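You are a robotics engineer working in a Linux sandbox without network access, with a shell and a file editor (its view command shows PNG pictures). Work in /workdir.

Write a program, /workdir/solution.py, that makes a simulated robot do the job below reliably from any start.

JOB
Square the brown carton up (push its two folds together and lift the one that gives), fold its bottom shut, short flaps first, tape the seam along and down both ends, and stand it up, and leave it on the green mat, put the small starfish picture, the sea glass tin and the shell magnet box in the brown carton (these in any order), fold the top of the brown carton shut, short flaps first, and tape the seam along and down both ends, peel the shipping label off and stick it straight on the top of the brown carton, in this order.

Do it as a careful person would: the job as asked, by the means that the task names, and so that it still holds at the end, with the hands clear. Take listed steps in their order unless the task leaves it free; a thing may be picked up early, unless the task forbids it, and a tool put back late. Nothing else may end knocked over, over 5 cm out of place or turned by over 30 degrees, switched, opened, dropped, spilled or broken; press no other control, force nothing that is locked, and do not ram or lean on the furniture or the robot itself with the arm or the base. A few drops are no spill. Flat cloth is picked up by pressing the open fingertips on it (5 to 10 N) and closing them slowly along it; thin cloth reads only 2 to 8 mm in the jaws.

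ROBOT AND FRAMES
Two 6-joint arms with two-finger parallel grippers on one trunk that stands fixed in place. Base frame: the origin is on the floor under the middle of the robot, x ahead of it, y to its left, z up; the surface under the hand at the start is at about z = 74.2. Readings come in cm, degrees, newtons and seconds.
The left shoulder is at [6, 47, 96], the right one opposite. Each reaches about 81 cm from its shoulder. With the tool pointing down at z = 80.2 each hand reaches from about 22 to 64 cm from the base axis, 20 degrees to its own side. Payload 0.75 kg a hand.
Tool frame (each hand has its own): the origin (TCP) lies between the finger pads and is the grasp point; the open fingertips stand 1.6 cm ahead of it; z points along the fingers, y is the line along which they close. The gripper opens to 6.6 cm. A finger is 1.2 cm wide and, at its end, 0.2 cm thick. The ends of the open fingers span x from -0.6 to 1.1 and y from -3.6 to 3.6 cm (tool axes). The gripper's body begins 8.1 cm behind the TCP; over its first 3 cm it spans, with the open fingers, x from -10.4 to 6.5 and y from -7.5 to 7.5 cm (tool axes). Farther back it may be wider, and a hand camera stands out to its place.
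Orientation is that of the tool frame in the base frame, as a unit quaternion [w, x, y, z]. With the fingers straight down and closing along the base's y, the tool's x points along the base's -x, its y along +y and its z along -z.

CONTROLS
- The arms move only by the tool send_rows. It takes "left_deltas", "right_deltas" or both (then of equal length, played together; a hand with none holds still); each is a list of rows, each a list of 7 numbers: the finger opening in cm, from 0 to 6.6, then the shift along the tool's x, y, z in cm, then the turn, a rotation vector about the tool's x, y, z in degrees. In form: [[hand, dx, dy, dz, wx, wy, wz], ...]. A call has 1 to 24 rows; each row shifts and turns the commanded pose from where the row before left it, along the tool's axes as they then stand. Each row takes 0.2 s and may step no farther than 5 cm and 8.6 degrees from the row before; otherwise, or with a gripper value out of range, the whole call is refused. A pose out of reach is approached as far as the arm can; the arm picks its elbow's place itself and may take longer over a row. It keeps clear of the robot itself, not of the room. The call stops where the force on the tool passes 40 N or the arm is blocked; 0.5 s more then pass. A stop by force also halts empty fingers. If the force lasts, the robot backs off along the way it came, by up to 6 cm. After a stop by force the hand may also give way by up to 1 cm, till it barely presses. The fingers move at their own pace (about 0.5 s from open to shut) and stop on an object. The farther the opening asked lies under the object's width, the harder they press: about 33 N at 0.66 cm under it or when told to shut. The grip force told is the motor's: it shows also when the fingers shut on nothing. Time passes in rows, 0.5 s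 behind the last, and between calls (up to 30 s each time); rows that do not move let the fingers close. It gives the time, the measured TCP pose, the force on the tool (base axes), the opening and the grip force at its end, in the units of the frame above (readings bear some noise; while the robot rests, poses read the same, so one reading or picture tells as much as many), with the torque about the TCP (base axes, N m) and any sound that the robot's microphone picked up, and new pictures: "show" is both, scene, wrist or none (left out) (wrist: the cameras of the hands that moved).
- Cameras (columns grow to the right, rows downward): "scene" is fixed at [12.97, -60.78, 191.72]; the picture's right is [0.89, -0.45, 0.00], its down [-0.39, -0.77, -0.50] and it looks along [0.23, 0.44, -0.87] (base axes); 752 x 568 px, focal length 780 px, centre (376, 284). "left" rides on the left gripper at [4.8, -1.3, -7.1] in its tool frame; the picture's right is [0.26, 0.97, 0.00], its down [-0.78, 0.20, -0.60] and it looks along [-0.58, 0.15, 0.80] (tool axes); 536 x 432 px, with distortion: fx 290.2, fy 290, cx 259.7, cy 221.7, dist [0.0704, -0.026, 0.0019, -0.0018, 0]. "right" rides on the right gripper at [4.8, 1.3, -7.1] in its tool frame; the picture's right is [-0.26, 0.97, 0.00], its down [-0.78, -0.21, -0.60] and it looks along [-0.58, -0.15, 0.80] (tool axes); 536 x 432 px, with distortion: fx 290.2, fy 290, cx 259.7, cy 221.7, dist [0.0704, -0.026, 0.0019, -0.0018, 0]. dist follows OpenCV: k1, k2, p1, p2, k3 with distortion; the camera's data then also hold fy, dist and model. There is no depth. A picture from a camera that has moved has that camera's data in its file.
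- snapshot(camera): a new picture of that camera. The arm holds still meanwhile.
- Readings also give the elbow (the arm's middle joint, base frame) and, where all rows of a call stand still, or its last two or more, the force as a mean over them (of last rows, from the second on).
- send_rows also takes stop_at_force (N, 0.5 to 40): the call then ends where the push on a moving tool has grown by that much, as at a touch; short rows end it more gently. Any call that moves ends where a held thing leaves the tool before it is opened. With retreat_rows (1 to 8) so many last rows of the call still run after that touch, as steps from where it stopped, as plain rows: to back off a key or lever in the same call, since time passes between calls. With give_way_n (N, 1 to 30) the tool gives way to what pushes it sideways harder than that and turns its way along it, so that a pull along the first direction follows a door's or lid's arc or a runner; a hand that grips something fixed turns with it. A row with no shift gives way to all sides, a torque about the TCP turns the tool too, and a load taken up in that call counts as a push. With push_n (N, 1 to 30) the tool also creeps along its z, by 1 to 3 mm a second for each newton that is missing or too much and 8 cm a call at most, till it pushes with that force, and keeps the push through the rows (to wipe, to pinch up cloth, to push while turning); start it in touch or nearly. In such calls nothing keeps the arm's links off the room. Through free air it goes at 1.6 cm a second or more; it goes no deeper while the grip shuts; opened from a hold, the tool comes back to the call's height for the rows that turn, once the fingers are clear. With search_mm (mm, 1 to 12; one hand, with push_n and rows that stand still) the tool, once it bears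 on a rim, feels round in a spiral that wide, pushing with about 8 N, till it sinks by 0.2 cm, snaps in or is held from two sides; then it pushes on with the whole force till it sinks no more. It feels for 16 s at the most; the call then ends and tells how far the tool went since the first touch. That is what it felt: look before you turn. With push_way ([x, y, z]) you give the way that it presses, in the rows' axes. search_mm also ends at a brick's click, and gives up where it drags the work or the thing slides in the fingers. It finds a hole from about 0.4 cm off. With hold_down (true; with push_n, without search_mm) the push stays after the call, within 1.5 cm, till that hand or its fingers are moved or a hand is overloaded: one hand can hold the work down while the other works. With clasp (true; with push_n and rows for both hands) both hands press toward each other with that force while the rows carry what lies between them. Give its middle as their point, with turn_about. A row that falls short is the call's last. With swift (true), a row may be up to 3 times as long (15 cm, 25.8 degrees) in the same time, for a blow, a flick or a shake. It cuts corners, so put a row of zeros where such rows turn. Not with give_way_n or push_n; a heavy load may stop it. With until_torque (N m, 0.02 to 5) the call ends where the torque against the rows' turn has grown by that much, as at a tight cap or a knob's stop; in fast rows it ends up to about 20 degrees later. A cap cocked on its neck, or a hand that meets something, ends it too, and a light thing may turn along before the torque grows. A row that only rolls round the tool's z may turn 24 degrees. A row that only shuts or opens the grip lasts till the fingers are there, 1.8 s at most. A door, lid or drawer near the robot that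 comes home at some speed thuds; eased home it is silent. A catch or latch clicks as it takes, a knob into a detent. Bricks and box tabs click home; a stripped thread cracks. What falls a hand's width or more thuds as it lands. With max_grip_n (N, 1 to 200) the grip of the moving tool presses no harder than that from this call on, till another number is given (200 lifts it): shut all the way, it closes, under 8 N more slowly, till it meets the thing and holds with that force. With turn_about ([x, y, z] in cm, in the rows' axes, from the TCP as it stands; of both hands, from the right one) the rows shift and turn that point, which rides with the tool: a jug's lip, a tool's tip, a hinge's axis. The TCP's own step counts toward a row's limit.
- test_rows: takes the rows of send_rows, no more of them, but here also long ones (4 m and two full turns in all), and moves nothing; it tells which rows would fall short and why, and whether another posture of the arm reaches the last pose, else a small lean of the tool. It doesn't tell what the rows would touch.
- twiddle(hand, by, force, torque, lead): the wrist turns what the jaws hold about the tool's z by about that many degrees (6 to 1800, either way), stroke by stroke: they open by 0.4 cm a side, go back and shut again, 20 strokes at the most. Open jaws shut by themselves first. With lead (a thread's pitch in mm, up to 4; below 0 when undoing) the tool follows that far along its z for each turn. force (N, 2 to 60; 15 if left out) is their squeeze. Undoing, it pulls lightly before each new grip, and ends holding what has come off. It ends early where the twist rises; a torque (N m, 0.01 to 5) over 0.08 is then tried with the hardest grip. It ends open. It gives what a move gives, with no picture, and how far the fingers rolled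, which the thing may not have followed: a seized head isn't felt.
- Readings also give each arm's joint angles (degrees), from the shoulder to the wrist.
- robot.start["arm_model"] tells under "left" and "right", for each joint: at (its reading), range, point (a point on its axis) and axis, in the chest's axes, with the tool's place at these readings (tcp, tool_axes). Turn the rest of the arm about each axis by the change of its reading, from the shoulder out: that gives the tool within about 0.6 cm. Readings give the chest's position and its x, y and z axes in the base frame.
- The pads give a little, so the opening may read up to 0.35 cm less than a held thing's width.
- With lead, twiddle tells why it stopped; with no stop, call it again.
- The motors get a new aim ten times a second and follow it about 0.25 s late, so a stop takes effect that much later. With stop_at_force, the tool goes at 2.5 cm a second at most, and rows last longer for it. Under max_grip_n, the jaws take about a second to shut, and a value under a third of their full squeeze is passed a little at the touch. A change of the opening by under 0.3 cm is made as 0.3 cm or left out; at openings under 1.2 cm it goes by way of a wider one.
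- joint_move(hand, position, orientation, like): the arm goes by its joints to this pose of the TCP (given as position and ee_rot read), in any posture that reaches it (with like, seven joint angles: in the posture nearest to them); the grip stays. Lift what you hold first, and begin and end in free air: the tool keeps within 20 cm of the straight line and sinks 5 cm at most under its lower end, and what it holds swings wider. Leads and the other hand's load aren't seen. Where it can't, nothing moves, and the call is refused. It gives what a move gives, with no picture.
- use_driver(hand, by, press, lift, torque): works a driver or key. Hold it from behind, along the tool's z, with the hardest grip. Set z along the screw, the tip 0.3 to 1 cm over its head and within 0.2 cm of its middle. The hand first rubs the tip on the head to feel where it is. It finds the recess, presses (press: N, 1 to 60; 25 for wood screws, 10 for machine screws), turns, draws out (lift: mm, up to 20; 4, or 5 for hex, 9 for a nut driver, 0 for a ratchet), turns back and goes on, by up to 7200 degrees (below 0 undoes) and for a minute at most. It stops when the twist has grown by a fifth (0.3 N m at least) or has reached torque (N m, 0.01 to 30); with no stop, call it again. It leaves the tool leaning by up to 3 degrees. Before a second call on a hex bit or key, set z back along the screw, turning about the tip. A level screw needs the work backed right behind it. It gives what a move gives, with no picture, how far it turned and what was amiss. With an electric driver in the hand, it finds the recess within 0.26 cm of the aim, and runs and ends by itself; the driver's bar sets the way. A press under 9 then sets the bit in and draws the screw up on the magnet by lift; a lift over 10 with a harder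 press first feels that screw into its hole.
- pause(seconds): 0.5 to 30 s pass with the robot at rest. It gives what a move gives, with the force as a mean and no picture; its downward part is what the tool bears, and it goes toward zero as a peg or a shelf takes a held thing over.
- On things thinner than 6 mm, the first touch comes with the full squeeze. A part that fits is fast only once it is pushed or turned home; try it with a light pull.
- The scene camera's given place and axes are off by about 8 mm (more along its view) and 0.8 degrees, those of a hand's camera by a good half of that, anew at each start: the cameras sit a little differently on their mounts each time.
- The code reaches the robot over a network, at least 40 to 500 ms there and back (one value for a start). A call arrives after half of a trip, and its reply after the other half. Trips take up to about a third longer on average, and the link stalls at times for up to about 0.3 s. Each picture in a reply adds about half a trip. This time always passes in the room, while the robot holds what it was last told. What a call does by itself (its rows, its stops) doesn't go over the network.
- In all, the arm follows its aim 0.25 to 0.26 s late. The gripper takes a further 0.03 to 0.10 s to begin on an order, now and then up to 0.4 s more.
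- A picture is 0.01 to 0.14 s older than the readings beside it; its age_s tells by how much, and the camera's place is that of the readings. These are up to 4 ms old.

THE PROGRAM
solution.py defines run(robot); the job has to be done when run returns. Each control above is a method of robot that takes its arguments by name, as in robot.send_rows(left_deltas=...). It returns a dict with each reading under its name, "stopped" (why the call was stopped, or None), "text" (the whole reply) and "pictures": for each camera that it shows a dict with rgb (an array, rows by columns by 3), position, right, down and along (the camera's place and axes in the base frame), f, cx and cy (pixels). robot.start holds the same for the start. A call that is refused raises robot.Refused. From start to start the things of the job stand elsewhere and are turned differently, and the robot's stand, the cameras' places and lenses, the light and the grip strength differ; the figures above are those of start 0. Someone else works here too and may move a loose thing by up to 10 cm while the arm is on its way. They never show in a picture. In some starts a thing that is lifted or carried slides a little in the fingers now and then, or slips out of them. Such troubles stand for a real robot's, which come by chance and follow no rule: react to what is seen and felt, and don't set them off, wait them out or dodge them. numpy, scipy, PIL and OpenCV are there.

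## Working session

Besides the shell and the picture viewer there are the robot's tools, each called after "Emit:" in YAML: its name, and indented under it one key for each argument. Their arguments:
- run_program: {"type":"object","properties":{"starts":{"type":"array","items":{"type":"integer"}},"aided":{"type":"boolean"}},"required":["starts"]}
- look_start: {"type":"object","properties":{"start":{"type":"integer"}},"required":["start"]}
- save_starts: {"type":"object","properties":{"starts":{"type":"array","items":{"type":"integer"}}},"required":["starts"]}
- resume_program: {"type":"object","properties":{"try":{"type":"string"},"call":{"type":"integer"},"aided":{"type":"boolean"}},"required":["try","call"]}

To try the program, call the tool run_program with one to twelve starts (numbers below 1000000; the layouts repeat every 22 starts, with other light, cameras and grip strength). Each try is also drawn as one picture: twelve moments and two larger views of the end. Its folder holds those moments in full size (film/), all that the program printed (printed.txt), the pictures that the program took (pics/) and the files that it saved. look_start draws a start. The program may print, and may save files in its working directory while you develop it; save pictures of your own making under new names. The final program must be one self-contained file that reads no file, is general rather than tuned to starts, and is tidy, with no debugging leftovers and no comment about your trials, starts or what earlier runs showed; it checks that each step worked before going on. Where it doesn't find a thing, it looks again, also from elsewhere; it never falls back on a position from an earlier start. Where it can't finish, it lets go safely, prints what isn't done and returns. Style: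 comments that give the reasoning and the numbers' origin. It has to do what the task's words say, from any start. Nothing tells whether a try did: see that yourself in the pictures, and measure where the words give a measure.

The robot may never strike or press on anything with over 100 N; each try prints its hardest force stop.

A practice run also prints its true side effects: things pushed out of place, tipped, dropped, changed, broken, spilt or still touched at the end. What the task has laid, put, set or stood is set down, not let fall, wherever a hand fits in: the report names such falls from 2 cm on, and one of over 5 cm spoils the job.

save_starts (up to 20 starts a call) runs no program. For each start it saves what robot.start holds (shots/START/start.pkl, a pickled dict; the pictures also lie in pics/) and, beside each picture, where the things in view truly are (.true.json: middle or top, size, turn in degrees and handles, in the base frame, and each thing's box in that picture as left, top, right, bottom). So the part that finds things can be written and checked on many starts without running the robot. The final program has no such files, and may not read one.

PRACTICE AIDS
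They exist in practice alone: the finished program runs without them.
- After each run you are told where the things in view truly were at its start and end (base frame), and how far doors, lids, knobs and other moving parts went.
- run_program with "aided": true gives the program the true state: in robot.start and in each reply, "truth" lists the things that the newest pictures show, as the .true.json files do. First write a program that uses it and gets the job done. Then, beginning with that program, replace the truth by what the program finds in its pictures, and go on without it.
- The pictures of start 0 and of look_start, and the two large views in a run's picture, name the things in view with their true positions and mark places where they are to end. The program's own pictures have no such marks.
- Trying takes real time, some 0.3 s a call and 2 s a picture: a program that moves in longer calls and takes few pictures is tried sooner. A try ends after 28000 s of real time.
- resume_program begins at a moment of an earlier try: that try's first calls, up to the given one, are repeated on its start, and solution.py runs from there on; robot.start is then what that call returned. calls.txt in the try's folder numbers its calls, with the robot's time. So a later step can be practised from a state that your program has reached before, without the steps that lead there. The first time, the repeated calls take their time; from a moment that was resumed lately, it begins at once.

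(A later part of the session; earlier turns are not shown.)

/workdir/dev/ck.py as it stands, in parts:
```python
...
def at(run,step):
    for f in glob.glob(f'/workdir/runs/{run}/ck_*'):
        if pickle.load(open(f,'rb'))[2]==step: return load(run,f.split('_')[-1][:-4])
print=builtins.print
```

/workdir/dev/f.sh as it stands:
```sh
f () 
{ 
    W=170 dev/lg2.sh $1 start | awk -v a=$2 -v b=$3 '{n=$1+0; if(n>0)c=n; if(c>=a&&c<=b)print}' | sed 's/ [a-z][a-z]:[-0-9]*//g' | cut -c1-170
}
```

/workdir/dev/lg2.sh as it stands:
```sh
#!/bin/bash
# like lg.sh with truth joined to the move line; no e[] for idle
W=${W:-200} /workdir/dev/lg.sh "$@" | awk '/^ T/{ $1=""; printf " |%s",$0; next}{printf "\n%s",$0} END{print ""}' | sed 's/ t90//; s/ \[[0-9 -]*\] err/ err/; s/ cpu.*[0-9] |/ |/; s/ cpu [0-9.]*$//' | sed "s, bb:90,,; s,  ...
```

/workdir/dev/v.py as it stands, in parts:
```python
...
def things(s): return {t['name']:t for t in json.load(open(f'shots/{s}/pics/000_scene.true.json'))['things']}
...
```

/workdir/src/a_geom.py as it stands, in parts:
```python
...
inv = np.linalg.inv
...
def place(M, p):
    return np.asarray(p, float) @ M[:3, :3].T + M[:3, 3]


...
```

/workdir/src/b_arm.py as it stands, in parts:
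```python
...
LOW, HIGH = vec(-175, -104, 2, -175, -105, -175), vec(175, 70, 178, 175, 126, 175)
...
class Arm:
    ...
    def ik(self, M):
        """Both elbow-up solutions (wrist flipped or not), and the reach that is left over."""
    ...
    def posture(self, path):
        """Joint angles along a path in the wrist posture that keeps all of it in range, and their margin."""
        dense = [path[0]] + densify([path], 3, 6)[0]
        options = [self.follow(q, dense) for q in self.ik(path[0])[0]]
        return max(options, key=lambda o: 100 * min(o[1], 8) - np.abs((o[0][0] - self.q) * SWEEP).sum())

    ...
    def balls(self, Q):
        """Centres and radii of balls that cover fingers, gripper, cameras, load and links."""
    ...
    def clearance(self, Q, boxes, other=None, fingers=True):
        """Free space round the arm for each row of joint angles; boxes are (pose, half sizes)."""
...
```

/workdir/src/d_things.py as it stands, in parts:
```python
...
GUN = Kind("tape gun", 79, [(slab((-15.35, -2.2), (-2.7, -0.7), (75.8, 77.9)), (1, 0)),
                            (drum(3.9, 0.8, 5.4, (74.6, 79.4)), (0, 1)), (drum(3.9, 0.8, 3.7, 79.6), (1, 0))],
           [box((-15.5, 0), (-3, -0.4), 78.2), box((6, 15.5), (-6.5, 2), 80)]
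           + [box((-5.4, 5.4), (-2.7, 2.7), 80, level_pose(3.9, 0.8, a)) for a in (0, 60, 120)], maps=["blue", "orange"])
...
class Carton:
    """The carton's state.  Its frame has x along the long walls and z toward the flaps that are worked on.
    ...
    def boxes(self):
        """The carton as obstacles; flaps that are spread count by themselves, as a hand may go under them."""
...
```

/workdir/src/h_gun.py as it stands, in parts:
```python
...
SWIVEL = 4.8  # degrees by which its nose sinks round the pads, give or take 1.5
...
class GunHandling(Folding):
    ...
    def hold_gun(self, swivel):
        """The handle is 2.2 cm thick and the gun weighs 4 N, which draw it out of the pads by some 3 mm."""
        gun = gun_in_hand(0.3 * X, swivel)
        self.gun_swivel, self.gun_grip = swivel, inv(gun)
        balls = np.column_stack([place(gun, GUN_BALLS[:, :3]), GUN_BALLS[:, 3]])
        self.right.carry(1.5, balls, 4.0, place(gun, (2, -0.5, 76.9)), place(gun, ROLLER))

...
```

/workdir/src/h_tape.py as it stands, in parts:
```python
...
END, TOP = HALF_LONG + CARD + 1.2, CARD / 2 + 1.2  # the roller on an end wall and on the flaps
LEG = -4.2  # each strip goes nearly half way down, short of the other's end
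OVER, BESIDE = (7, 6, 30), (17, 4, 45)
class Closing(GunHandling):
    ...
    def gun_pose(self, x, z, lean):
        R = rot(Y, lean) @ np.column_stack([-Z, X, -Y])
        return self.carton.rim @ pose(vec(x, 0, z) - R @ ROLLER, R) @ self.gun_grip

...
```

```bash
cd /workdir && . dev/f.sh; f 079_start55 415 475 | grep -v '^ *swivel' ; f 079_start55 605 622
```

```text
415 r[50.4 -17.7 86.7] e[-0.1 0.1 -0.5] F[4 2 -7] g2.18 | C[35.7,-12.5,86.6] y-49 G[-0.1 0.1 0.1] tw-0,-1
416 r[50.2 -17.5 86.7] e[-0.1 0.1 -0.5] F[4 0 -5] g2.18 | C[35.7,-12.5,86.6] y-49 G[-0.0 0.0 0.1] tw0,-0
417 r[49.9 -17.2 86.6] e[-0.2 0 -0.6] F[4 0 -5] g2.18 | C[35.7,-12.5,86.6] y-49 G[-0.1 0.1 0.1] tw0,-0
418 r[49.9 -17 86.6] e[0 -0.1 -0.6] F[4 -1 -6] g2.18 | C[35.7,-12.5,86.6] y-49 G[-0.0 0.2 0.2] tw0,-0
419 r[49.9 -17.1 86.6] e[0.3 -0.4 -0.6] F[5 -1 -7] g2.18 | C[35.7,-12.5,86.6] y-49 G[0.0 0.1 0.1] tw0,-1
420 r[49.7 -17 86.6] e[-0.3 0.1 -0.6] F[4 -4 -5] g2.18 | C[35.7,-12.5,86.6] y-49 G[-0.0 0.0 0.1] tw0,-0
421 !! heard:rip
421 r[49.6 -16.5 88.3] e[-0.4 0.6 -0.2] F[1 -3 -8] g2.25 | C[35.7,-12.5,86.6] y-49 G[-0.1 0.3 0.1] tw4,-1
422 r[49.5 -16.6 88.3] e[-0.5 0.6 -0.2] F[3 -2 -7] g2.25
423 !! heard:rip
423 r[49.7 -16.7 91.4] e[-0.3 0.5 0.3] F[-1 -3 -4] g2.25 | C[35.7,-12.5,86.6] y-49 G[-0.1 0.2 0.1] tw4,-1
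424 r[49.7 -16.6 92.1] e[-0.4 0.6 0.2] F[2 -2 -6] g2.25 | C[35.7,-12.5,86.6] y-49 G[-0.2 0.3 0.1] tw4,-1
425 r[50.3 -17.3 94.5] e[-0.1 0.3 0.2] F[0 0 -6] g2.25 | C[35.7,-12.5,86.6] y-49 G[-0.1 0.3 0.1] tw5,-1
426 r[48.7 -15.4 94.1] e[-0.1 0.3 -0.1] F[4 1 -5] g2.18 | C[35.7,-12.5,86.6] y-49 G[0.1 0.1 0.1] tw1,-2
427 r[48.6 -15.2 94.3] e[-0.2 0.4 0.1] F[4 0 -5] g2.18
428 !! heard:rip
428 r[48.3 -15.1 92.8] e[-0.1 0.2 0.1] F[2 -1 6] g2.20 | C[35.7,-12.5,86.6] y-49 G[0.2 0.1 0.2] tw-0,-1
429 !! heard:rip,rip
429 r[44.1 -10.3 92.7] e[-0.8 0.7 0] F[4 1 2] g2.18 | C[35.7,-12.5,86.6] y-49 G[-0.0 0.1 0.1] tw0,-1
430 r[44.1 -10.7 92.5] e[-0.7 0.3 -0.3] F[2 2 1] g2.21 | C[35.7,-12.5,86.6] y-49 G[-0.0 0.0 0.1] tw-1,-1
431 !! heard:rip,rip
431 r[40.9 -7 92.6] e[-1.1 0.5 -0.2] F[2 2 0] g2.21 | C[35.7,-12.5,86.6] y-49 G[0.1 -0.1 0.1] tw-2,-1
432 r[40.9 -7.2 92.4] e[-1 0.4 -0.4] F[1 3 2] g2.23 | C[35.7,-12.5,86.6] y-49 G[0.1 -0.2 0.0] tw-2,-1
433 l[37.8 -1 92.3] e[0.1 0.2 -0.3] F[0 0 -1] g6.59 | C[35.8,-12.4,86.6] y-49 G[0.0 -0.0 0.0] tw-2,-1
434 l[35.4 2 98.5] e[0.2 0.1 -0.1] F[3 -4 0] g6.59 | C[35.8,-12.4,86.6] y-49 G[0.0 -0.0 0.0] tw-2,-1
435 l[46.4 -3.8 95.3] e[0.2 0.2 -0.1] F[-4 4 -1] g2.30 | C[35.8,-12.4,86.6] y-49 G[-0.0 0.0 0.1] tw-2,-1
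439 l[46.2 -4.1 92.5] e[-0.1 -0.1 0.7] F[1 -2 2] g0.00 | C[35.8,-12.4,86.6] y-49 G[-0.0 0.0 0.1] tw-2,-2
440 l[46.2 -4.1 92.1] e[0 -0.1 0.3] F[2 -1 19] g0.00
 carton [42.0 -7.4] turn -50.2 skew 90 err [0.3 0.3] turn -0.8 skew 2 agree 0.99 misfit 2857 | C[35.8,-12.4,86.6] y-49 G[0.0 -0.0 0.2] tw-2,-1
443 r[41.4 -7.4 92.1] e[-0.6 0 -0.3] F[-1 -2 4] g2.27 | C[35.9,-12.3,86.6] y-49 G[0.1 -0.3 0.1] tw-4,-1
444 !! heard:rip,rip
444 r[37.8 -3.1 92.2] e[-1.1 0.5 -0.2] F[-1 -3 2] g2.27 | C[36.0,-12.3,86.6] y-49 G[0.2 -0.3 0.2] tw-4,0
445 r[37.8 -3.1 92.1] e[-1 0.4 -0.4] F[-2 -1 2] g2.28 | C[36.0,-12.3,86.6] y-49 G[0.0 -0.3 0.2] tw-4,-0
446 !! heard:rip,rip
446 r[35.3 -0.1 92.1] e[-0.9 0.3 0] F[0 -3 5] g2.31 | C[36.0,-12.3,86.6] y-49 G[0.1 -0.5 0.3] tw-5,1
447 r[33.9 1.3 91.9] e[-1.2 0.4 -0.5] F[-1 -4 4] g2.18 | C[36.0,-12.3,86.6] y-49 G[-0.2 -0.1 0.2] tw1,0
448 !! heard:rip
448 r[33.5 1.7 90.9] e[-0.7 -0.3 -1] F[0 -4 -3] g2.18 | C[36.0,-12.2,86.6] y-49 G[-0.3 -0.0 0.1] tw1,-0
449 r[32.7 2.9 90] e[-0.5 -0.3 -0.8] F[-1 -5 -4] g2.18 | C[36.0,-12.2,86.6] y-49 G[-0.3 0.0 0.2] tw1,-0
451 r[33.8 2.5 90.5] e[0 0 -0.3] F[0 6 -6] g2.18 | C[36.0,-12.2,86.6] y-49 G[-0.2 -0.1 0.2] tw0,0
452 r[33.8 2.4 90.5] e[-0.1 0.1 -0.3] F[-1 5 -6] g2.18 | C[36.0,-12.2,86.6] y-49 G[-0.2 -0.0 0.2] tw0,0
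453 r[34.1 2.1 90.4] e[-0.1 0.1 -0.4] F[0 5 -5] g2.18
454 r[34 2.2 90.4] e[-0.4 0.4 -0.4] F[-1 8 -5] g2.18 | C[36.0,-12.2,86.6] y-49 G[-0.2 -0.1 0.2] tw0,0
455 r[34.2 1.9 90.5] e[0.2 -0.2 -0.1] F[-2 4 -4] g2.21 | C[36.0,-12.2,86.6] y-49 G[-0.2 -0.1 0.2] tw-1,0
456 r[34.4 1.8 86.7] e[0.3 -0.4 0] F[-3 3 -1] g2.23 | C[36.0,-12.2,86.6] y-49 G[-0.2 -0.2 0.3] tw-2,1
457 r[33.4 2.9 86.9] e[0 0 0.2] F[0 -4 -4] g2.23 | C[36.0,-12.2,86.6] y-49 G[-0.2 -0.3 0.3] tw-2,1
458 r[33.5 2.9 90.1] e[0.1 -0.1 -0.5] F[0 0 -7] g2.23 | C[36.0,-12.2,86.6] y-49 G[-0.3 -0.2 0.5] tw-1,5
459 r[34.5 1.8 90.4] e[0.4 -0.4 -0.2] F[-2 8 -4] g2.23 | C[36.0,-12.2,86.6] y-49 G[-0.3 -0.1 0.5] tw-1,5
460 r[34.4 1.8 86.6] e[0.4 -0.4 -0.1] F[-3 3 -2] g2.23 | C[36.0,-12.2,86.6] y-49 G[-0.3 -0.2 0.5] tw-2,5
461 r[33.3 2.9 86.9] e[-0.1 0 0.2] F[0 -5 -3] g2.23 | C[36.0,-12.2,86.6] y-49 G[-0.2 -0.3 0.5] tw-2,4
462 r[33.3 3 90.1] e[-0.1 0.1 -0.5] F[0 6 -5] g2.23 | C[36.0,-12.2,86.6] y-49 G[-0.1 -0.2 -0.0] tw-2,-4
463 r[34.5 1.8 90.4] e[0.4 -0.4 -0.2] F[-2 8 -5] g2.25 | C[36.0,-12.2,86.6] y-49 G[-0.1 -0.3 0.0] tw-3,-3
464 r[34.4 1.8 86.5] e[0.4 -0.4 -0.2] F[-2 3 -2] g2.25 | C[36.0,-12.2,86.6] y-49 G[0.0 -0.2 -0.1] tw-2,-3
465 r[33.4 3 86.9] e[0 0 0.2] F[0 -4 -4] g2.25 | C[36.0,-12.2,86.6] y-49 G[0.0 -0.3 -0.0] tw-3,-3
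466 r[33.4 2.9 90.7] e[0 0 0.1] F[2 -6 -4] g2.25 | C[36.0,-12.2,86.6] y-49 G[-0.3 -0.2 0.8] tw-2,9
467 r[34.6 1.6 90.3] e[0.6 -0.6 -0.3] F[-2 6 -4] g2.25 | C[36.0,-12.2,86.6] y-49 G[-0.4 -0.2 0.9] tw-3,10
468 r[34.5 1.6 86.5] e[0.5 -0.6 -0.2] F[-1 2 -2] g2.25 | C[36.0,-12.2,86.6] y-49 G[-0.4 -0.2 0.8] tw-2,9
469 r[33.4 3.1 86.2] e[0 0.1 -0.4] F[1 5 -4] g2.25 | C[36.0,-12.2,86.6] y-49 G[-0.4 -0.3 0.8] tw-3,9
470 r[29.8 7.1 86.4] e[-0.1 0 -0.5] F[1 5 -5] g2.21 | C[36.0,-12.2,86.6] y-49 G[-0.2 -0.1 0.3] tw-1,4
471 !! heard:snap
471 r[28.2 9.1 87] e[0 0 -0.5] F[1 5 -4] g2.21 | C[36.0,-12.2,86.6] y-49 G[-0.1 -0.1 0.4] tw-1,4
472 l[46.2 -4 92.8] e[0 0.1 0.2] F[0 1 -2] g0.00
473 l[45.2 2.8 98.7] e[0.1 0 0.3] F[4 -3 0] g0.00 r[31.7 5.1 97.7] e[0.2 -0.2 -0.7] F[0 2 -5] g2.20 | C[36.0,-12.2,86.6] y-49 G[-0.2 -0.1 0.4] tw-0,4
 in hand [0.2 0 0.5 10.9] agree 0.92 | C[36.0,-12.2,86.6] y-49 G[-0.1 0.2 0.4] tw0,3
605 r[49.1 -49.6 78.6] e[0 -0.1 0] F[0 -1 2] g4.98
606 r[49.1 -49.4 78] e[0 -0.1 0.1] F[2 0 2] g4.98
607 r[49 -49.4 77.5] e[0 -0.1 0.1] F[2 0 1] g4.98
608 r[48.9 -49.2 76.9] e[0 0 0.1] F[1 0 1] g4.98
609 r[48.8 -49 76.2] e[0 0.1 0] F[2 0 0] g4.98
610 r[48.9 -49 75.7] e[0.1 -0.1 0] F[1 0 1] g4.98
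611 r[48.8 -48.9 75.1] e[0 -0.1 0] F[0 0 0] g4.98
612 r[48.8 -48.9 74.9] e[0 0 -0.1] F[2 -2 10] g2.25
 swivel 0.0
613 r[67.6 -46.7 76.5] e[0 0 -0.2] F[-5 2 -2] g2.20 | C[32.3,-11.9,86.6] y-50 t89 G[-0.1 0.0 -0.1] tw1,-3
 in hand [0 0.1 1 4] agree 0.94 | C[32.3,-11.9,86.6] y-50 t89 G[-0.1 0.1 -0.2] tw1,-4
616 r[67.5 -46.8 84.8] e[-0.2 -0.1 -0.9] F[-1 0 -6] g2.18 | C[32.3,-11.9,86.6] y-50 t89 G[0.0 -0.1 -0.3] tw0,-6
 swivel 4.8
619 STOP stopped in row 6 (right hand):the arm was blocked; the commanded pose is now the measured one
620 STOP stopped in row 4 (right hand):the arm was blocked; the commanded pose is now the measured one
621 STOP stopped in row 3 (right hand):the arm was blocked; the commanded pose is now the measured one
TROUBLE close_end _tape tape_up tape_seam approach travel trace play Shortfall the arm was stopped:stopped in row 3 (right hand):the arm was blocked; the commanded pose i
```

```bash
cd /workdir && cat dev/v.py | head -30; cat > tmp/q1.py <<'E'
exec(open('/workdir/dev/ck.py').read())
j=at('079_start37','fold'); R=j.right; j.hold_gun(SWIVEL)
for st in ('on flaps','on bottom'):
  for cx in (40,42):
    j.carton=Carton(st,cx,-7,-47,flaps=(90,)*4)
    print(st,cx)
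    for x,ls in ((END,(45,55,60,65,70,80)),(-END,(-60,-70,-80,-90))):
        for l in ls:
            out=[]
            for z in (LEG,-0.5):
                way=[j.gun_pose(*p) for p in (OVER,(x,z,l))]
                Q,m=R.posture(way); q=Q[-1]; m=min((q-R.zero-LOW).min(),(HIGH-q+R.zero).min(),5*R.ik(way[-1])[1])
                w=R.weight; R.weight=0
                P,r=R.balls(q[None]); low=(P[0,:,2]-74.2-r); 
                hand=R.load; R.load=np.zeros((0,4)); c=R.clearance(q[None],j.things(but=GUN)+j.carton.boxes(),fingers=False)[0]; R.load=hand; R.weight=w
                roll=place(way[-1]@inv(j.gun_grip),(3.9,0.8,76.9)); rr=place(inv(j.carton.rim),roll)
                out.append('m%.0f q%s c%.1f rollz %.1f rollx %.1f'%(m,np.round(q).astype(int),c,roll[2]-5.4-74.2,abs(rr[0])-5.4-11.35))
            print('  ',l,' | '.join(out))
E
python3 tmp/q1.py
```

```text
import sys,json,pickle,glob,time,os
os.chdir('/workdir')
for f in sorted(glob.glob('src/[a-y]_*.py')): exec(compile(open(f).read(),f,'exec'))
np.set_printoptions(precision=2, suppress=True, linewidth=200)
def pic(f):
    f=f.replace('.png',''); d=json.load(open(f+'.json')); d['rgb']=cv2.imread(f+'.png')[:,:,::-1].copy(); return d
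def things(s): return {t['name']:t for t in json.load(open(f'shots/{s}/pics/000_scene.true.json'))['things']}
def overlay(v,parts,col=(255,0,255)):
    im=v.rgb.copy(); p=v.paint(parts); e=cv2.morphologyEx(p,cv2.MORPH_GRADIENT,np.ones((2,2)))>0; im[e]=col; return im
def mont(ims,cols,sc=1,out='tmp/m.png'):
    ims=[cv2.resize(i,None,fx=sc,fy=sc,interpolation=cv2.INTER_AREA if sc<1 else cv2.INTER_CUBIC) for i in ims]; h=max(i.shape[0] for i in ims); w=max(i.shape[1] for i in ims)
    M=np.zeros((h*((len(ims)+cols-1)//cols),w*cols,3),'u1')
    for k,i in enumerate(ims): M[k//cols*h:k//cols*h+i.shape[0],k%cols*w:k%cols*w+i.shape[1]]=i
    cv2.imwrite(out,M[:,:,::-1])
def flat_truth(T):
    t=T['brown carton inside']; R=rot(Z,t['yaw']); c=vec(*t['top'])+R@vec(7.5,4.24,0); return Carton('lying',c[0],c[1],t['yaw'],2)
on flaps 40
   45 m43 q[  8  27 108 -50 -54  78] c11.5 rollz 10.7 rollx 7.2 | m48 q[  8  23 107 -54 -50  84] c12.7 rollz 14.4 rollx 7.2
   55 m37 q[  6  33 106 -51 -58  86] c9.9 rollz 8.6 rollx 7.6 | m42 q[  6  28 106 -54 -55  91] c11.2 rollz 12.3 rollx 7.6
   60 m35 q[  5  36 105 -51 -60  90] c9.1 rollz 7.6 rollx 7.6 | m40 q[  5  30 105 -53 -56  95] c10.4 rollz 11.3 rollx 7.6
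   65 m32 q[  5  38 104 -51 -61  94] c8.5 rollz 6.6 rollx 7.6 | m37 q[  5  33 104 -53 -58  98] c9.7 rollz 10.3 rollx 7.6
   70 m29 q[  4  41 102 -50 -63  97] c7.9 rollz 5.6 rollx 7.4 | m34 q[  4  36 103 -52 -60 102] c9.1 rollz 9.3 rollx 7.4
   80 m23 q[  4  47 100 -49 -66 105] c5.6 rollz 3.6 rollx 6.9 | m29 q[  4  41 102 -51 -64 108] c8.2 rollz 7.3 rollx 6.9
   -60 m35 q[  89   35   89   67  -56 -109] c8.7 rollz 17.8 rollx 1.7 | m38 q[  89   32   88   70  -54 -115] c12.4 rollz 21.5 rollx 1.7
   -70 m29 q[  90   41   85   67  -59 -118] c5.6 rollz 16.6 rollx 3.4 | m33 q[  90   37   84   70  -57 -123] c9.3 rollz 20.3 rollx 3.4
   -80 m24 q[  92   46   81   66  -61 -126] c2.3 rollz 15.2 rollx 4.9 | m28 q[  92   42   81   69  -60 -131] c6.0 rollz 18.9 rollx 4.9
   -90 m18 q[  92   52   78   65  -63 -134] c-1.0 rollz 13.5 rollx 6.0 | m23 q[  92   47   79   67  -62 -138] c2.7 rollz 17.2 rollx 6.0
on flaps 42
   45 m40 q[  8  30 103 -52 -53  81] c9.8 rollz 10.7 rollx 7.2 | m45 q[  8  25 102 -56 -49  86] c11.0 rollz 14.4 rollx 7.2
   55 m35 q[  6  35 101 -52 -56  89] c8.0 rollz 8.6 rollx 7.6 | m40 q[  6  31 100 -55 -53  94] c9.3 rollz 12.3 rollx 7.6
   60 m32 q[  5  38  99 -52 -58  93] c7.3 rollz 7.6 rollx 7.6 | m37 q[  5  33 100 -55 -55  97] c8.5 rollz 11.3 rollx 7.6
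   65 m29 q[  4  41  98 -52 -60  97] c6.6 rollz 6.6 rollx 7.6 | m34 q[  4  36  99 -54 -57 101] c7.8 rollz 10.3 rollx 7.6
   70 m27 q[  4  43  97 -52 -61 100] c6.0 rollz 5.6 rollx 7.4 | m32 q[  4  38  98 -54 -59 104] c7.3 rollz 9.3 rollx 7.4
   80 m21 q[  4  49  95 -50 -64 107] c5.1 rollz 3.6 rollx 6.9 | m27 q[  4  43  97 -52 -62 111] c6.4 rollz 7.3 rollx 6.9
   -60 m34 q[  86   36   89   65  -54 -108] c8.7 rollz 17.8 rollx 1.7 | m38 q[  86   32   87   68  -52 -114] c12.4 rollz 21.5 rollx 1.7
   -70 m29 q[  88   41   85   65  -57 -117] c5.6 rollz 16.6 rollx 3.4 | m33 q[  88   37   84   68  -55 -122] c9.3 rollz 20.3 rollx 3.4
   -80 m24 q[  89   46   81   64  -60 -125] c2.3 rollz 15.2 rollx 4.9 | m28 q[  89   42   81   67  -58 -130] c6.0 rollz 18.9 rollx 4.9
   -90 m18 q[  90   52   78   63  -62 -133] c-1.0 rollz 13.5 rollx 6.0 | m23 q[  90   47   79   65  -60 -137] c2.7 rollz 17.2 rollx 6.0
on bottom 40
   45 m32 q[  8  38 108 -45 -61  69] c9.1 rollz 3.3 rollx 7.2 | m38 q[  8  33 109 -47 -57  73] c10.4 rollz 7.0 rollx 7.2
   55 m26 q[  6  44 104 -47 -64  78] c7.1 rollz 1.2 rollx 7.6 | m32 q[  6  38 105 -49 -61  82] c8.6 rollz 4.9 rollx 7.6
   60 m23 q[  5  47 102 -47 -65  83] c5.3 rollz 0.2 rollx 7.6 | m29 q[  5  41 104 -49 -63  86] c7.9 rollz 3.9 rollx 7.6
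   65 m20 q[  5  50 100 -48 -67  87] c3.5 rollz -0.8 rollx 7.6 | m26 q[  5  44 102 -49 -64  90] c7.2 rollz 2.9 rollx 7.6
   70 m17 q[  4  53  98 -48 -68  91] c1.7 rollz -1.9 rollx 7.4 | m23 q[  4  47 101 -49 -66  94] c5.4 rollz 1.8 rollx 7.4
   80 m11 q[  4  59  95 -47 -70 100] c-1.8 rollz -3.9 rollx 6.9 | m17 q[  4  53  98 -48 -68 102] c1.9 rollz -0.2 rollx 6.9
   -60 m26 q[  89   44   89   62  -60 -100] c1.2 rollz 10.4 rollx 1.7 | m30 q[  89   40   89   64  -58 -104] c4.9 rollz 14.1 rollx 1.7
   -70 m20 q[  91   50   84   63  -62 -110] c-1.9 rollz 9.2 rollx 3.4 | m25 q[  91   45   85   65  -61 -114] c1.8 rollz 12.9 rollx 3.4
   -80 m14 q[  92   56   78   63  -64 -119] c-5.1 rollz 7.8 rollx 4.9 | m19 q[  92   51   80   64  -63 -122] c-1.4 rollz 11.5 rollx 4.9
   -90 m8 q[  92   62   73   63  -66 -128] c-7.3 rollz 6.1 rollx 6.0 | m13 q[  92   57   76   64  -65 -131] c-4.7 rollz 9.8 rollx 6.0
on bottom 42
   45 m30 q[  8  40 103 -47 -59  71] c7.2 rollz 3.3 rollx 7.2 | m35 q[  8  35 103 -49 -56  76] c8.5 rollz 7.0 rollx 7.2
   55 m24 q[  6  46  99 -48 -62  81] c5.5 rollz 1.2 rollx 7.6 | m30 q[  6  41 100 -50 -59  85] c6.7 rollz 4.9 rollx 7.6
   60 m21 q[  5  49  97 -49 -63  85] c4.7 rollz 0.2 rollx 7.6 | m27 q[  5  43  99 -50 -61  89] c6.0 rollz 3.9 rollx 7.6
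   65 m18 q[  4  52  95 -49 -64  90] c3.5 rollz -0.8 rollx 7.6 | m24 q[  4  46  97 -50 -62  93] c5.3 rollz 2.9 rollx 7.6
   70 m15 q[  4  55  93 -49 -66  94] c1.7 rollz -1.9 rollx 7.4 | m21 q[  4  49  95 -50 -64  97] c4.7 rollz 1.8 rollx 7.4
   80 m9 q[  4  61  89 -48 -68 102] c-1.8 rollz -3.9 rollx 6.9 | m15 q[  4  55  93 -49 -66 105] c1.9 rollz -0.2 rollx 6.9
   -60 m26 q[ 86  45  89  60 -59 -99] c1.2 rollz 10.4 rollx 1.7 | m30 q[  86   40   89   62  -57 -103] c4.9 rollz 14.1 rollx 1.7
   -70 m20 q[  88   50   83   61  -61 -109] c-1.9 rollz 9.2 rollx 3.4 | m25 q[  88   46   85   63  -59 -113] c1.8 rollz 12.9 rollx 3.4
   -80 m14 q[  89   56   78   61  -63 -118] c-5.1 rollz 7.8 rollx 4.9 | m19 q[  89   51   80   63  -61 -121] c-1.4 rollz 11.5 rollx 4.9
   -90 m8 q[  90   62   73   61  -64 -127] c-5.3 rollz 6.1 rollx 6.0 | m13 q[  90   57   76   62  -63 -130] c-4.7 rollz 9.8 rollx 6.0
```

```bash
cd /workdir && sed -n 476,492p runs/079_start29/calls.txt; ls runs/079_start29/pics | awk -F_ '{print $1}' | uniq | tr '\n' ' ' | cut -c1-400; . dev/f.sh; f 079_start29 487 500; ls runs/079_start29; f 079_start55 476 600 | grep -v "^[0-9]* r\[" | head -40
```

```text
476 931.1 s send_rows
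477 932.3 s send_rows
478 936.1 s send_rows
479 938.9 s send_rows
480 940.1 s joint_move
481 941.0 s send_rows
482 941.9 s joint_move
483 943.8 s send_rows
484 944.9 s pause
485 945.1 s snapshot
486 952.1 s send_rows
487 953.4 s send_rows
488 956.2 s send_rows
489 957.4 s pause
490 957.5 s snapshot
491 962.0 s send_rows
492 963.1 s pause
000 009 017 025 032 039 046 056 062 069 076 080 084 086 089 093 098 101 112 121 125 148 156 173 177 183 187 194 204 208 216 221 227 236 257 264 273 289 300 304 341 352 371 384 387 422 431 451 462 465 498 530 535 538 541 552 554 557 561 570 578 585 593 600 618 626 646 651 655 670 685 691 697 715 732 738 744 762 777 788 808 816 825 836 845 852 861 872 880 887 896 
487 r[56 -42 113.3] e[0 0 0] F[-2 1 0] g4.96 | C[35.7,-12.1,86.6] y-48
 spot tape gun none 0.00
 spot tape gun 0.89 [65.4 -24.8] 96 err [0.1 -0.1] 1
TROUBLE close_end _tape tape_up bring_gun_home approach travel Trouble the path is out of the right arms range
499 l[44.7 3.5 98] e[0.1 0.2 -0.2] F[1 -1 0] g2.00 | C[35.7,-12.1,86.6] y-48
500 l[45 8.3 102] e[0 0.1 -1.1] F[3 -1 0] g2.00
calls.txt
ck_0.pkl
ck_120.pkl
ck_143.pkl
ck_192.pkl
ck_517.pkl
ck_573.pkl
ck_601.pkl
ck_64.pkl
ck_733.pkl
ck_80.pkl
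film
film.png
log.txt
looks.pkl
pics
printed.txt
solution.py
 spot tape gun 0.98 [51.2 -46.5] 29 err [-0.3 0] 1
 carton [42.1 -7.3] turn -50.0 skew 90 err [0.2 0.2] turn -0.5 skew 2 agree 0.99 misfit 7473 | C[36.0,-12.2,86.6] y-49
 bare left True
TROUBLE close_end Trouble the tape does not reach down both ends
499 l[21.7 74.2 94.9] e[-0.1 0 -0.4] F[-1 -1 1] g6.59
 backed off 500
 carton [42.1 -7.3] turn -49.1 skew 88 err [0.1 0.2] turn 0.4 skew 0 agree 1.00 misfit 7027
 carton [38.9 -7.6] turn -51.9 skew 88 err [0.1 0.1] turn 0.5 skew 0 agree 0.99 misfit 4585 | C[32.6,-12.1,86.6] y-52
 carton [38.3 -7.7] turn -50.2 skew 88 err [0.2 0.1] turn 0.2 skew 0 agree 0.99 misfit 6240 | C[32.1,-12.3,86.6] y-50
517 l[42.7 -4.1 92.3] e[0.1 0 0.4] F[4 -4 4] g0.00 r[34 -11 91.9] e[0 0.2 0] F[4 3 2] g0.00 | C[31.7,-12.4,86.6] y-50 t89
518 l[39 -6.6 92.1] e[-0.9 -0.2 -0.3] F[2 -2 0] g0.00 r[36.6 -9 92] e[-0.1 0 -0.4] F[1 0 -1] g0.00 | C[32.8,-11.6,86.6] y-49
519 l[39 -6.6 92.1] e[-0.9 -0.3 -0.3] F[3 -3 0] g0.00 r[36.7 -9 92] e[0 0 -0.4] F[1 0 -1] g0.00
520 l[39.2 -6.5 92] e[-0.7 -0.1 0.1] F[-5 3 11] g0.00 r[36.7 -8.9 91.8] e[0 0 -0.1] F[1 1 13] g0.00 | C[33.0,-11.4,86.6] y-49
 carton [39.1 -6.6] turn -49.6 skew 88 err [0.1 0.1] turn -0.2 skew 0 agree 0.99 misfit 5055 | C[33.0,-11.4,86.6] y-49
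524 l[42 -4.4 100.1] e[-0.1 0.1 -0.8] F[-1 1 -2] g0.00
525 l[35.1 0 98.6] e[0 0.1 -0.8] F[2 -4 1] g6.57
527 l[35 -0.3 94.6] e[-0.2 -0.1 0.2] F[0 -2 1] g6.57 | C[33.0,-11.4,86.6] y-49
528 l[34.4 -0.2 92] e[0.2 0.7 0.2] F[-1 10 31] g6.50
== tape call 529 t 1088
 spot tape gun 0.83 [51.3 -46.5] 28 err [-0.2 0] 0
 swivel 0.0
 in hand [0.1 0 0.6 4] agree 0.97 | C[32.5,-11.8,86.6] y-50 G[-0.1 -0.0 -0.3] tw0,-5
 swivel 4.8
 in hand [0.1 0 0.6 -1.2] agree 0.52 | C[32.4,-11.8,86.6] y-50 G[-1.4 -0.8 -0.3] tw-16,-5
 swivel 4.8
 spot tape gun 0.98 [51.3 -47.4] 13 err [-0.3 0.2] 1
 spot tape gun 0.98 [51 -46.1] 27 err [-0.3 0.1] 1
 spot tape gun 0.84 [51.1 -46.2] 27 err [-0.2 0] -0
```

View /workdir/runs/079_start29/film.png

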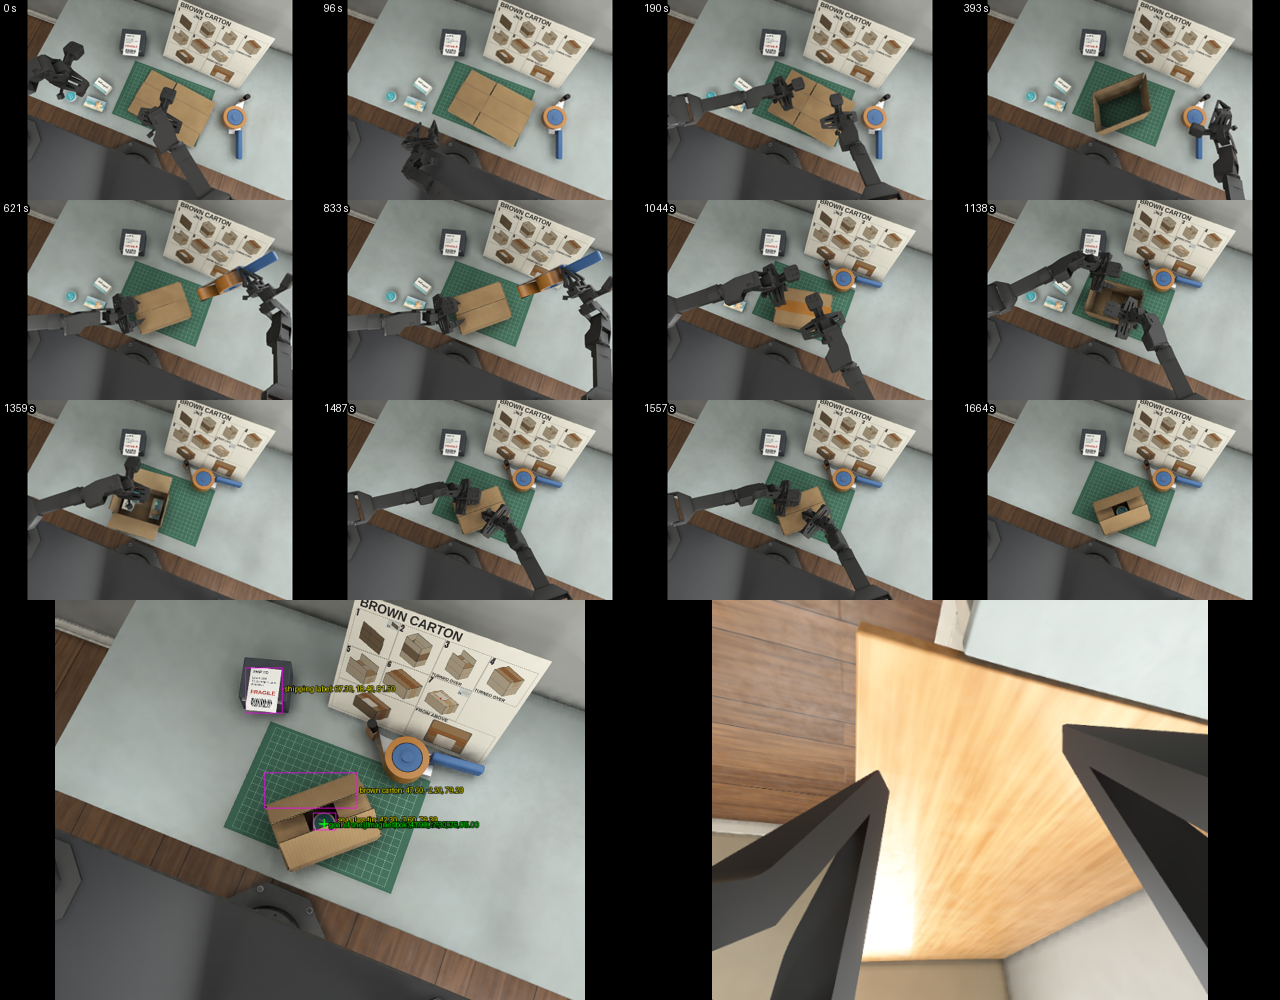

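```bash
cd /workdir/runs && ls -d */ | sed 's/_start.*//' | sort | uniq -c | awk '$1>1{printf "%s:%s ",$2,$1}'; echo; for r in $(ls -d 0[6-7]*); do [ -f $r/log.txt ] && awk -v r=$r '/^==/{ph=$2} /INJECT/{inj=NR} /thud|held thing left/{ if(NR-inj>12 && last!=$1) printf "%s %s %s: %s\n", r, ph, $1, substr($0,length($1)+2,50); last=$1}' $r/log.txt; done | grep -v " square \| fold \| fold2 \| spread "
```

```text
020:2 040:6 041:3 042:3 043:4 044:2 045:2 046:2 049:2 074:6 075:12 076:12 078:12 079:12 
074_start0 gun 258: STOP stopped in row 20 (right hand): the held thin
074_start10 load 433: !! heard: thud
074_start10 load 468: STOP stopped in row 4 (left hand): the held thing 
076_start32 tape2 659: !! heard: thud
076_start8 load 481: STOP stopped in row 4 (left hand): the held thing 
078_start26 load 451: STOP stopped in row 4 (left hand): the held thing 
078_start26 tape2 929: STOP stopped in row 9 (right hand): the held thing
078_start26 tape2 982: !! heard: thud, thud
078_start26 tape2 1081: !! heard: thud
078_start38 load 511: STOP stopped in row 4 (left hand): the held thing 
079_start29 tape 486: !! heard: thud
```

```bash
cd /workdir && . dev/f.sh; f 076_start32 648 662; echo; f 078_start26 920 931;  f 078_start26 972 984; echo;  f 079_start55 536 570 | tail -32
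```

```text
648 r[33.2 3.7 83.1] e[-0.5 0.3 -0.3] F[-1 5 -5] g2.2 | C[47.7,-0.8,79.2] y-47 G[0.5 0.0 -0.4] tw1,0
649 r[33.2 3.7 83] e[-0.7 0.6 -0.3] F[-3 5 -6] g2.2 | C[47.7,-0.8,79.2] y-47 G[0.5 0.1 -0.3] tw1,1
650 !! heard:rip
650 r[33.3 3.5 83.2] e[-0.2 0 0] F[-3 2 -3] g2.2 | C[47.7,-0.8,79.2] y-47 G[0.5 -0.1 -0.3] tw0,0
651 !! heard:rip,snap,rip
651 r[33.6 3.7 79.2] e[0.1 0.1 -0.1] F[-3 1 -1] g2.2 | C[47.7,-0.8,79.2] y-47 G[0.5 -0.0 -0.3] tw-1,1
652 r[32.6 4.5 79.1] e[-0.2 0.2 -0.1] F[1 4 -6] g2.2 | C[47.7,-0.8,79.2] y-47 G[0.5 0.0 -0.3] tw-1,1
653 r[29 8.7 79.4] e[-0.1 0.3 -0.1] F[0 4 -6] g2.2 | C[47.7,-0.8,79.2] y-47 G[0.4 -0.0 -0.3] tw-0,1
654 !! heard:snap
654 r[27.4 10.4 80] e[-0.1 0.2 -0.1] F[0 5 -7] g2.2 | C[47.7,-0.8,79.2] y-47 G[0.5 -0.1 -0.3] tw-1,1
655 l[45.9 -2.3 85] e[-0.4 0 -0.2] F[0 0 -1] g0 | C[47.7,-0.8,79.2] y-47 G[0.5 -0.0 -0.4] tw-0,0
656 l[44.7 4.5 90.7] e[-0.1 -0.1 -0.3] F[4 -3 -1] g0 r[30.8 6.7 91] e[0 0.2 0] F[2 4 -5] g2.2 | C[47.7,-0.8,79.2] y-47 G[0.4 0.1 -0.3] tw0,1
659 !! heard:thud
659 STOP stopped in row 9 (right hand):the held thing left the tool; the commanded pose is now the measured one
660 r[48.8 -30.6 111.3] e[0.1 -0.1 0.1] F[-1 0 -1] g5 | C[47.7,-0.8,79.2] y-47
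 spot tape gun none 0.39
 spot tape gun none 0.47
 spot tape gun none 0.00
 spot tape gun none 0.44
 spot tape gun none 0.59
 spot tape gun none 0.14
 spot tape gun none 0.30
 spot tape gun none 0.34
 spot tape gun none 0.40
 spot tape gun none 0.36
 spot tape gun none 0.28
TROUBLE close_end _tape tape_up put_gun_back bring_gun_home survey Trouble the tape gun was not found

920 r[36.5 -44.8 77.3] e[0.1 -0.1 0] F[1 0 2] g5
921 r[36.3 -44.8 76.6] e[-0.1 -0.1 -0.2] F[1 0 1] g5
922 r[36.3 -44.5 76.1] e[0 0 -0.1] F[1 0 1] g5
923 r[36.3 -44.5 75.5] e[0 -0.1 -0.1] F[0 -1 2] g5
924 r[36.1 -44.4 75] e[-0.1 -0.1 0] F[0 0 2] g5
925 r[36.2 -44.4 75] e[0 -0.1 0] F[-1 -2 8] g2.2
926 r[55.2 -42.6 76.2] e[0 -0.1 -0.3] F[-2 1 -2] g2.2 | C[45.9,-3.1,79.2] y-48 G[-0.0 0.3 -0.3] tw0,-3
 in hand [0.5 0.1 0.2 1] agree 0.98 | C[45.9,-3.1,79.2] y-48 G[0.0 0.2 -0.3] tw1,-4
929 STOP stopped in row 9 (right hand):the held thing left the tool; the commanded pose is now the measured one
929 r[55.5 -42.6 84.7] e[0.2 -0.2 -0.8] F[0 0 1] g0 | C[45.9,-3.1,79.2] y-48 G[4.6 -5.7 -16.0] tw-18,22
930 l[35.2 -2.1 84.6] e[0.2 0.5 0.2] F[0 4 18] g6.6
931 r[38.4 -47.5 88.3] e[0.1 -0.1 0.3] F[0 0 -2] g5 | C[45.9,-3.1,79.2] y-48
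 spot tape gun 0.91 [40.3 -35] -7 err [0 0.1] 1
972 r[35.7 -44.6 75] e[-0.2 -0.1 0] F[0 0 2] g5
976 r[36.1 -44.5 75.1] e[0.1 -0.1 0] F[3 0 4] g2.3
977 r[55.1 -42.7 76.6] e[0.1 -0.1 0.2] F[-2 1 -3] g2.2 | C[45.9,-3.2,79.2] y-48 G[-0.2 0.2 -0.5] tw1,-6
 in hand [0.4 0.1 0.1 1] agree 0.98 | C[45.9,-3.2,79.2] y-48 G[-0.2 0.2 -0.4] tw1,-6
980 r[55.1 -42.6 85.2] e[0.1 0 -0.3] F[-1 0 -6] g2.2 | C[45.9,-3.2,79.2] y-48 G[-0.2 0.2 -0.5] tw0,-6
982 !! heard:thud,thud
982 STOP stopped in row 7 (right hand):the held thing left the tool; the commanded pose is now the measured one
984 r[51.9 -31.7 125.5] e[0 0 -0.1] F[-1 0 1] g5 | C[45.9,-3.2,79.2] y-48
 spot tape gun none 0.37
 spot tape gun 0.97 [58.9 -43.9] -138 err [0.2 0.3] 1

536 r[49.4 -50.1 80] e[0 0 0.1] F[1 1 2] g4.98
537 r[49.4 -50.1 79.5] e[0 -0.1 0.2] F[1 0 1] g4.98
538 r[49.4 -49.9 78.9] e[0.1 0 0.2] F[1 0 1] g4.98
539 r[49.3 -49.9 78.3] e[0 -0.1 0.1] F[0 0 0] g4.98
540 r[49.3 -49.8 77.9] e[0.1 -0.1 0.1] F[0 0 1] g4.98
541 r[49.3 -49.6 77.3] e[0.1 0 0.1] F[0 0 1] g4.98
542 r[49.2 -49.5 76.7] e[0 0 0] F[1 0 1] g4.98
543 r[49.2 -49.5 76.3] e[0.1 0 0.2] F[1 0 1] g4.98
544 r[49.2 -49.4 75.8] e[0.1 0 0.2] F[2 0 1] g4.98
545 r[49.1 -49.3 75.1] e[0.1 0 0.1] F[1 -1 1] g4.98
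546 r[49.1 -49.2 75] e[0.1 0 0] F[0 -1 8] g2.25 | C[32.5,-11.8,86.6] y-50
 swivel 0.0
547 r[67.8 -46.8 76.9] e[0 -0.1 0.2] F[-5 2 -2] g2.18 | C[32.5,-11.8,86.6] y-50 G[-0.1 0.0 -0.3] tw1,-5
 in hand [0.1 0 0.6 4] agree 0.97 | C[32.5,-11.8,86.6] y-50 G[-0.1 -0.0 -0.3] tw0,-5
550 r[67.8 -46.8 85.2] e[-0.1 -0.1 -0.5] F[-1 0 -6] g2.18 | C[32.5,-11.8,86.6] y-50 G[-0.1 0.0 -0.3] tw0,-6
 swivel 4.8
 in hand [0.1 0 0.6 -1.2] agree 0.52 | C[32.4,-11.8,86.6] y-50 G[-1.4 -0.8 -0.3] tw-16,-5
 swivel 4.8
565 r[67.1 -42.8 79.1] e[1.1 1.2 2.9] F[3 2 5] g2.23 | C[32.4,-11.9,86.6] y-50 t89 G[-1.1 -0.9 -0.3] tw-17,-3
566 r[49.6 -48.7 76.4] e[0.8 0.2 1.3] F[1 0 0] g5.03 | C[32.4,-11.9,86.6] y-50 t89
567 r[48.8 -50.1 81.8] e[0 0.3 -0.1] F[-2 1 -2] g5.03
 spot tape gun 0.98 [51.3 -47.4] 13 err [-0.3 0.2] 1
```

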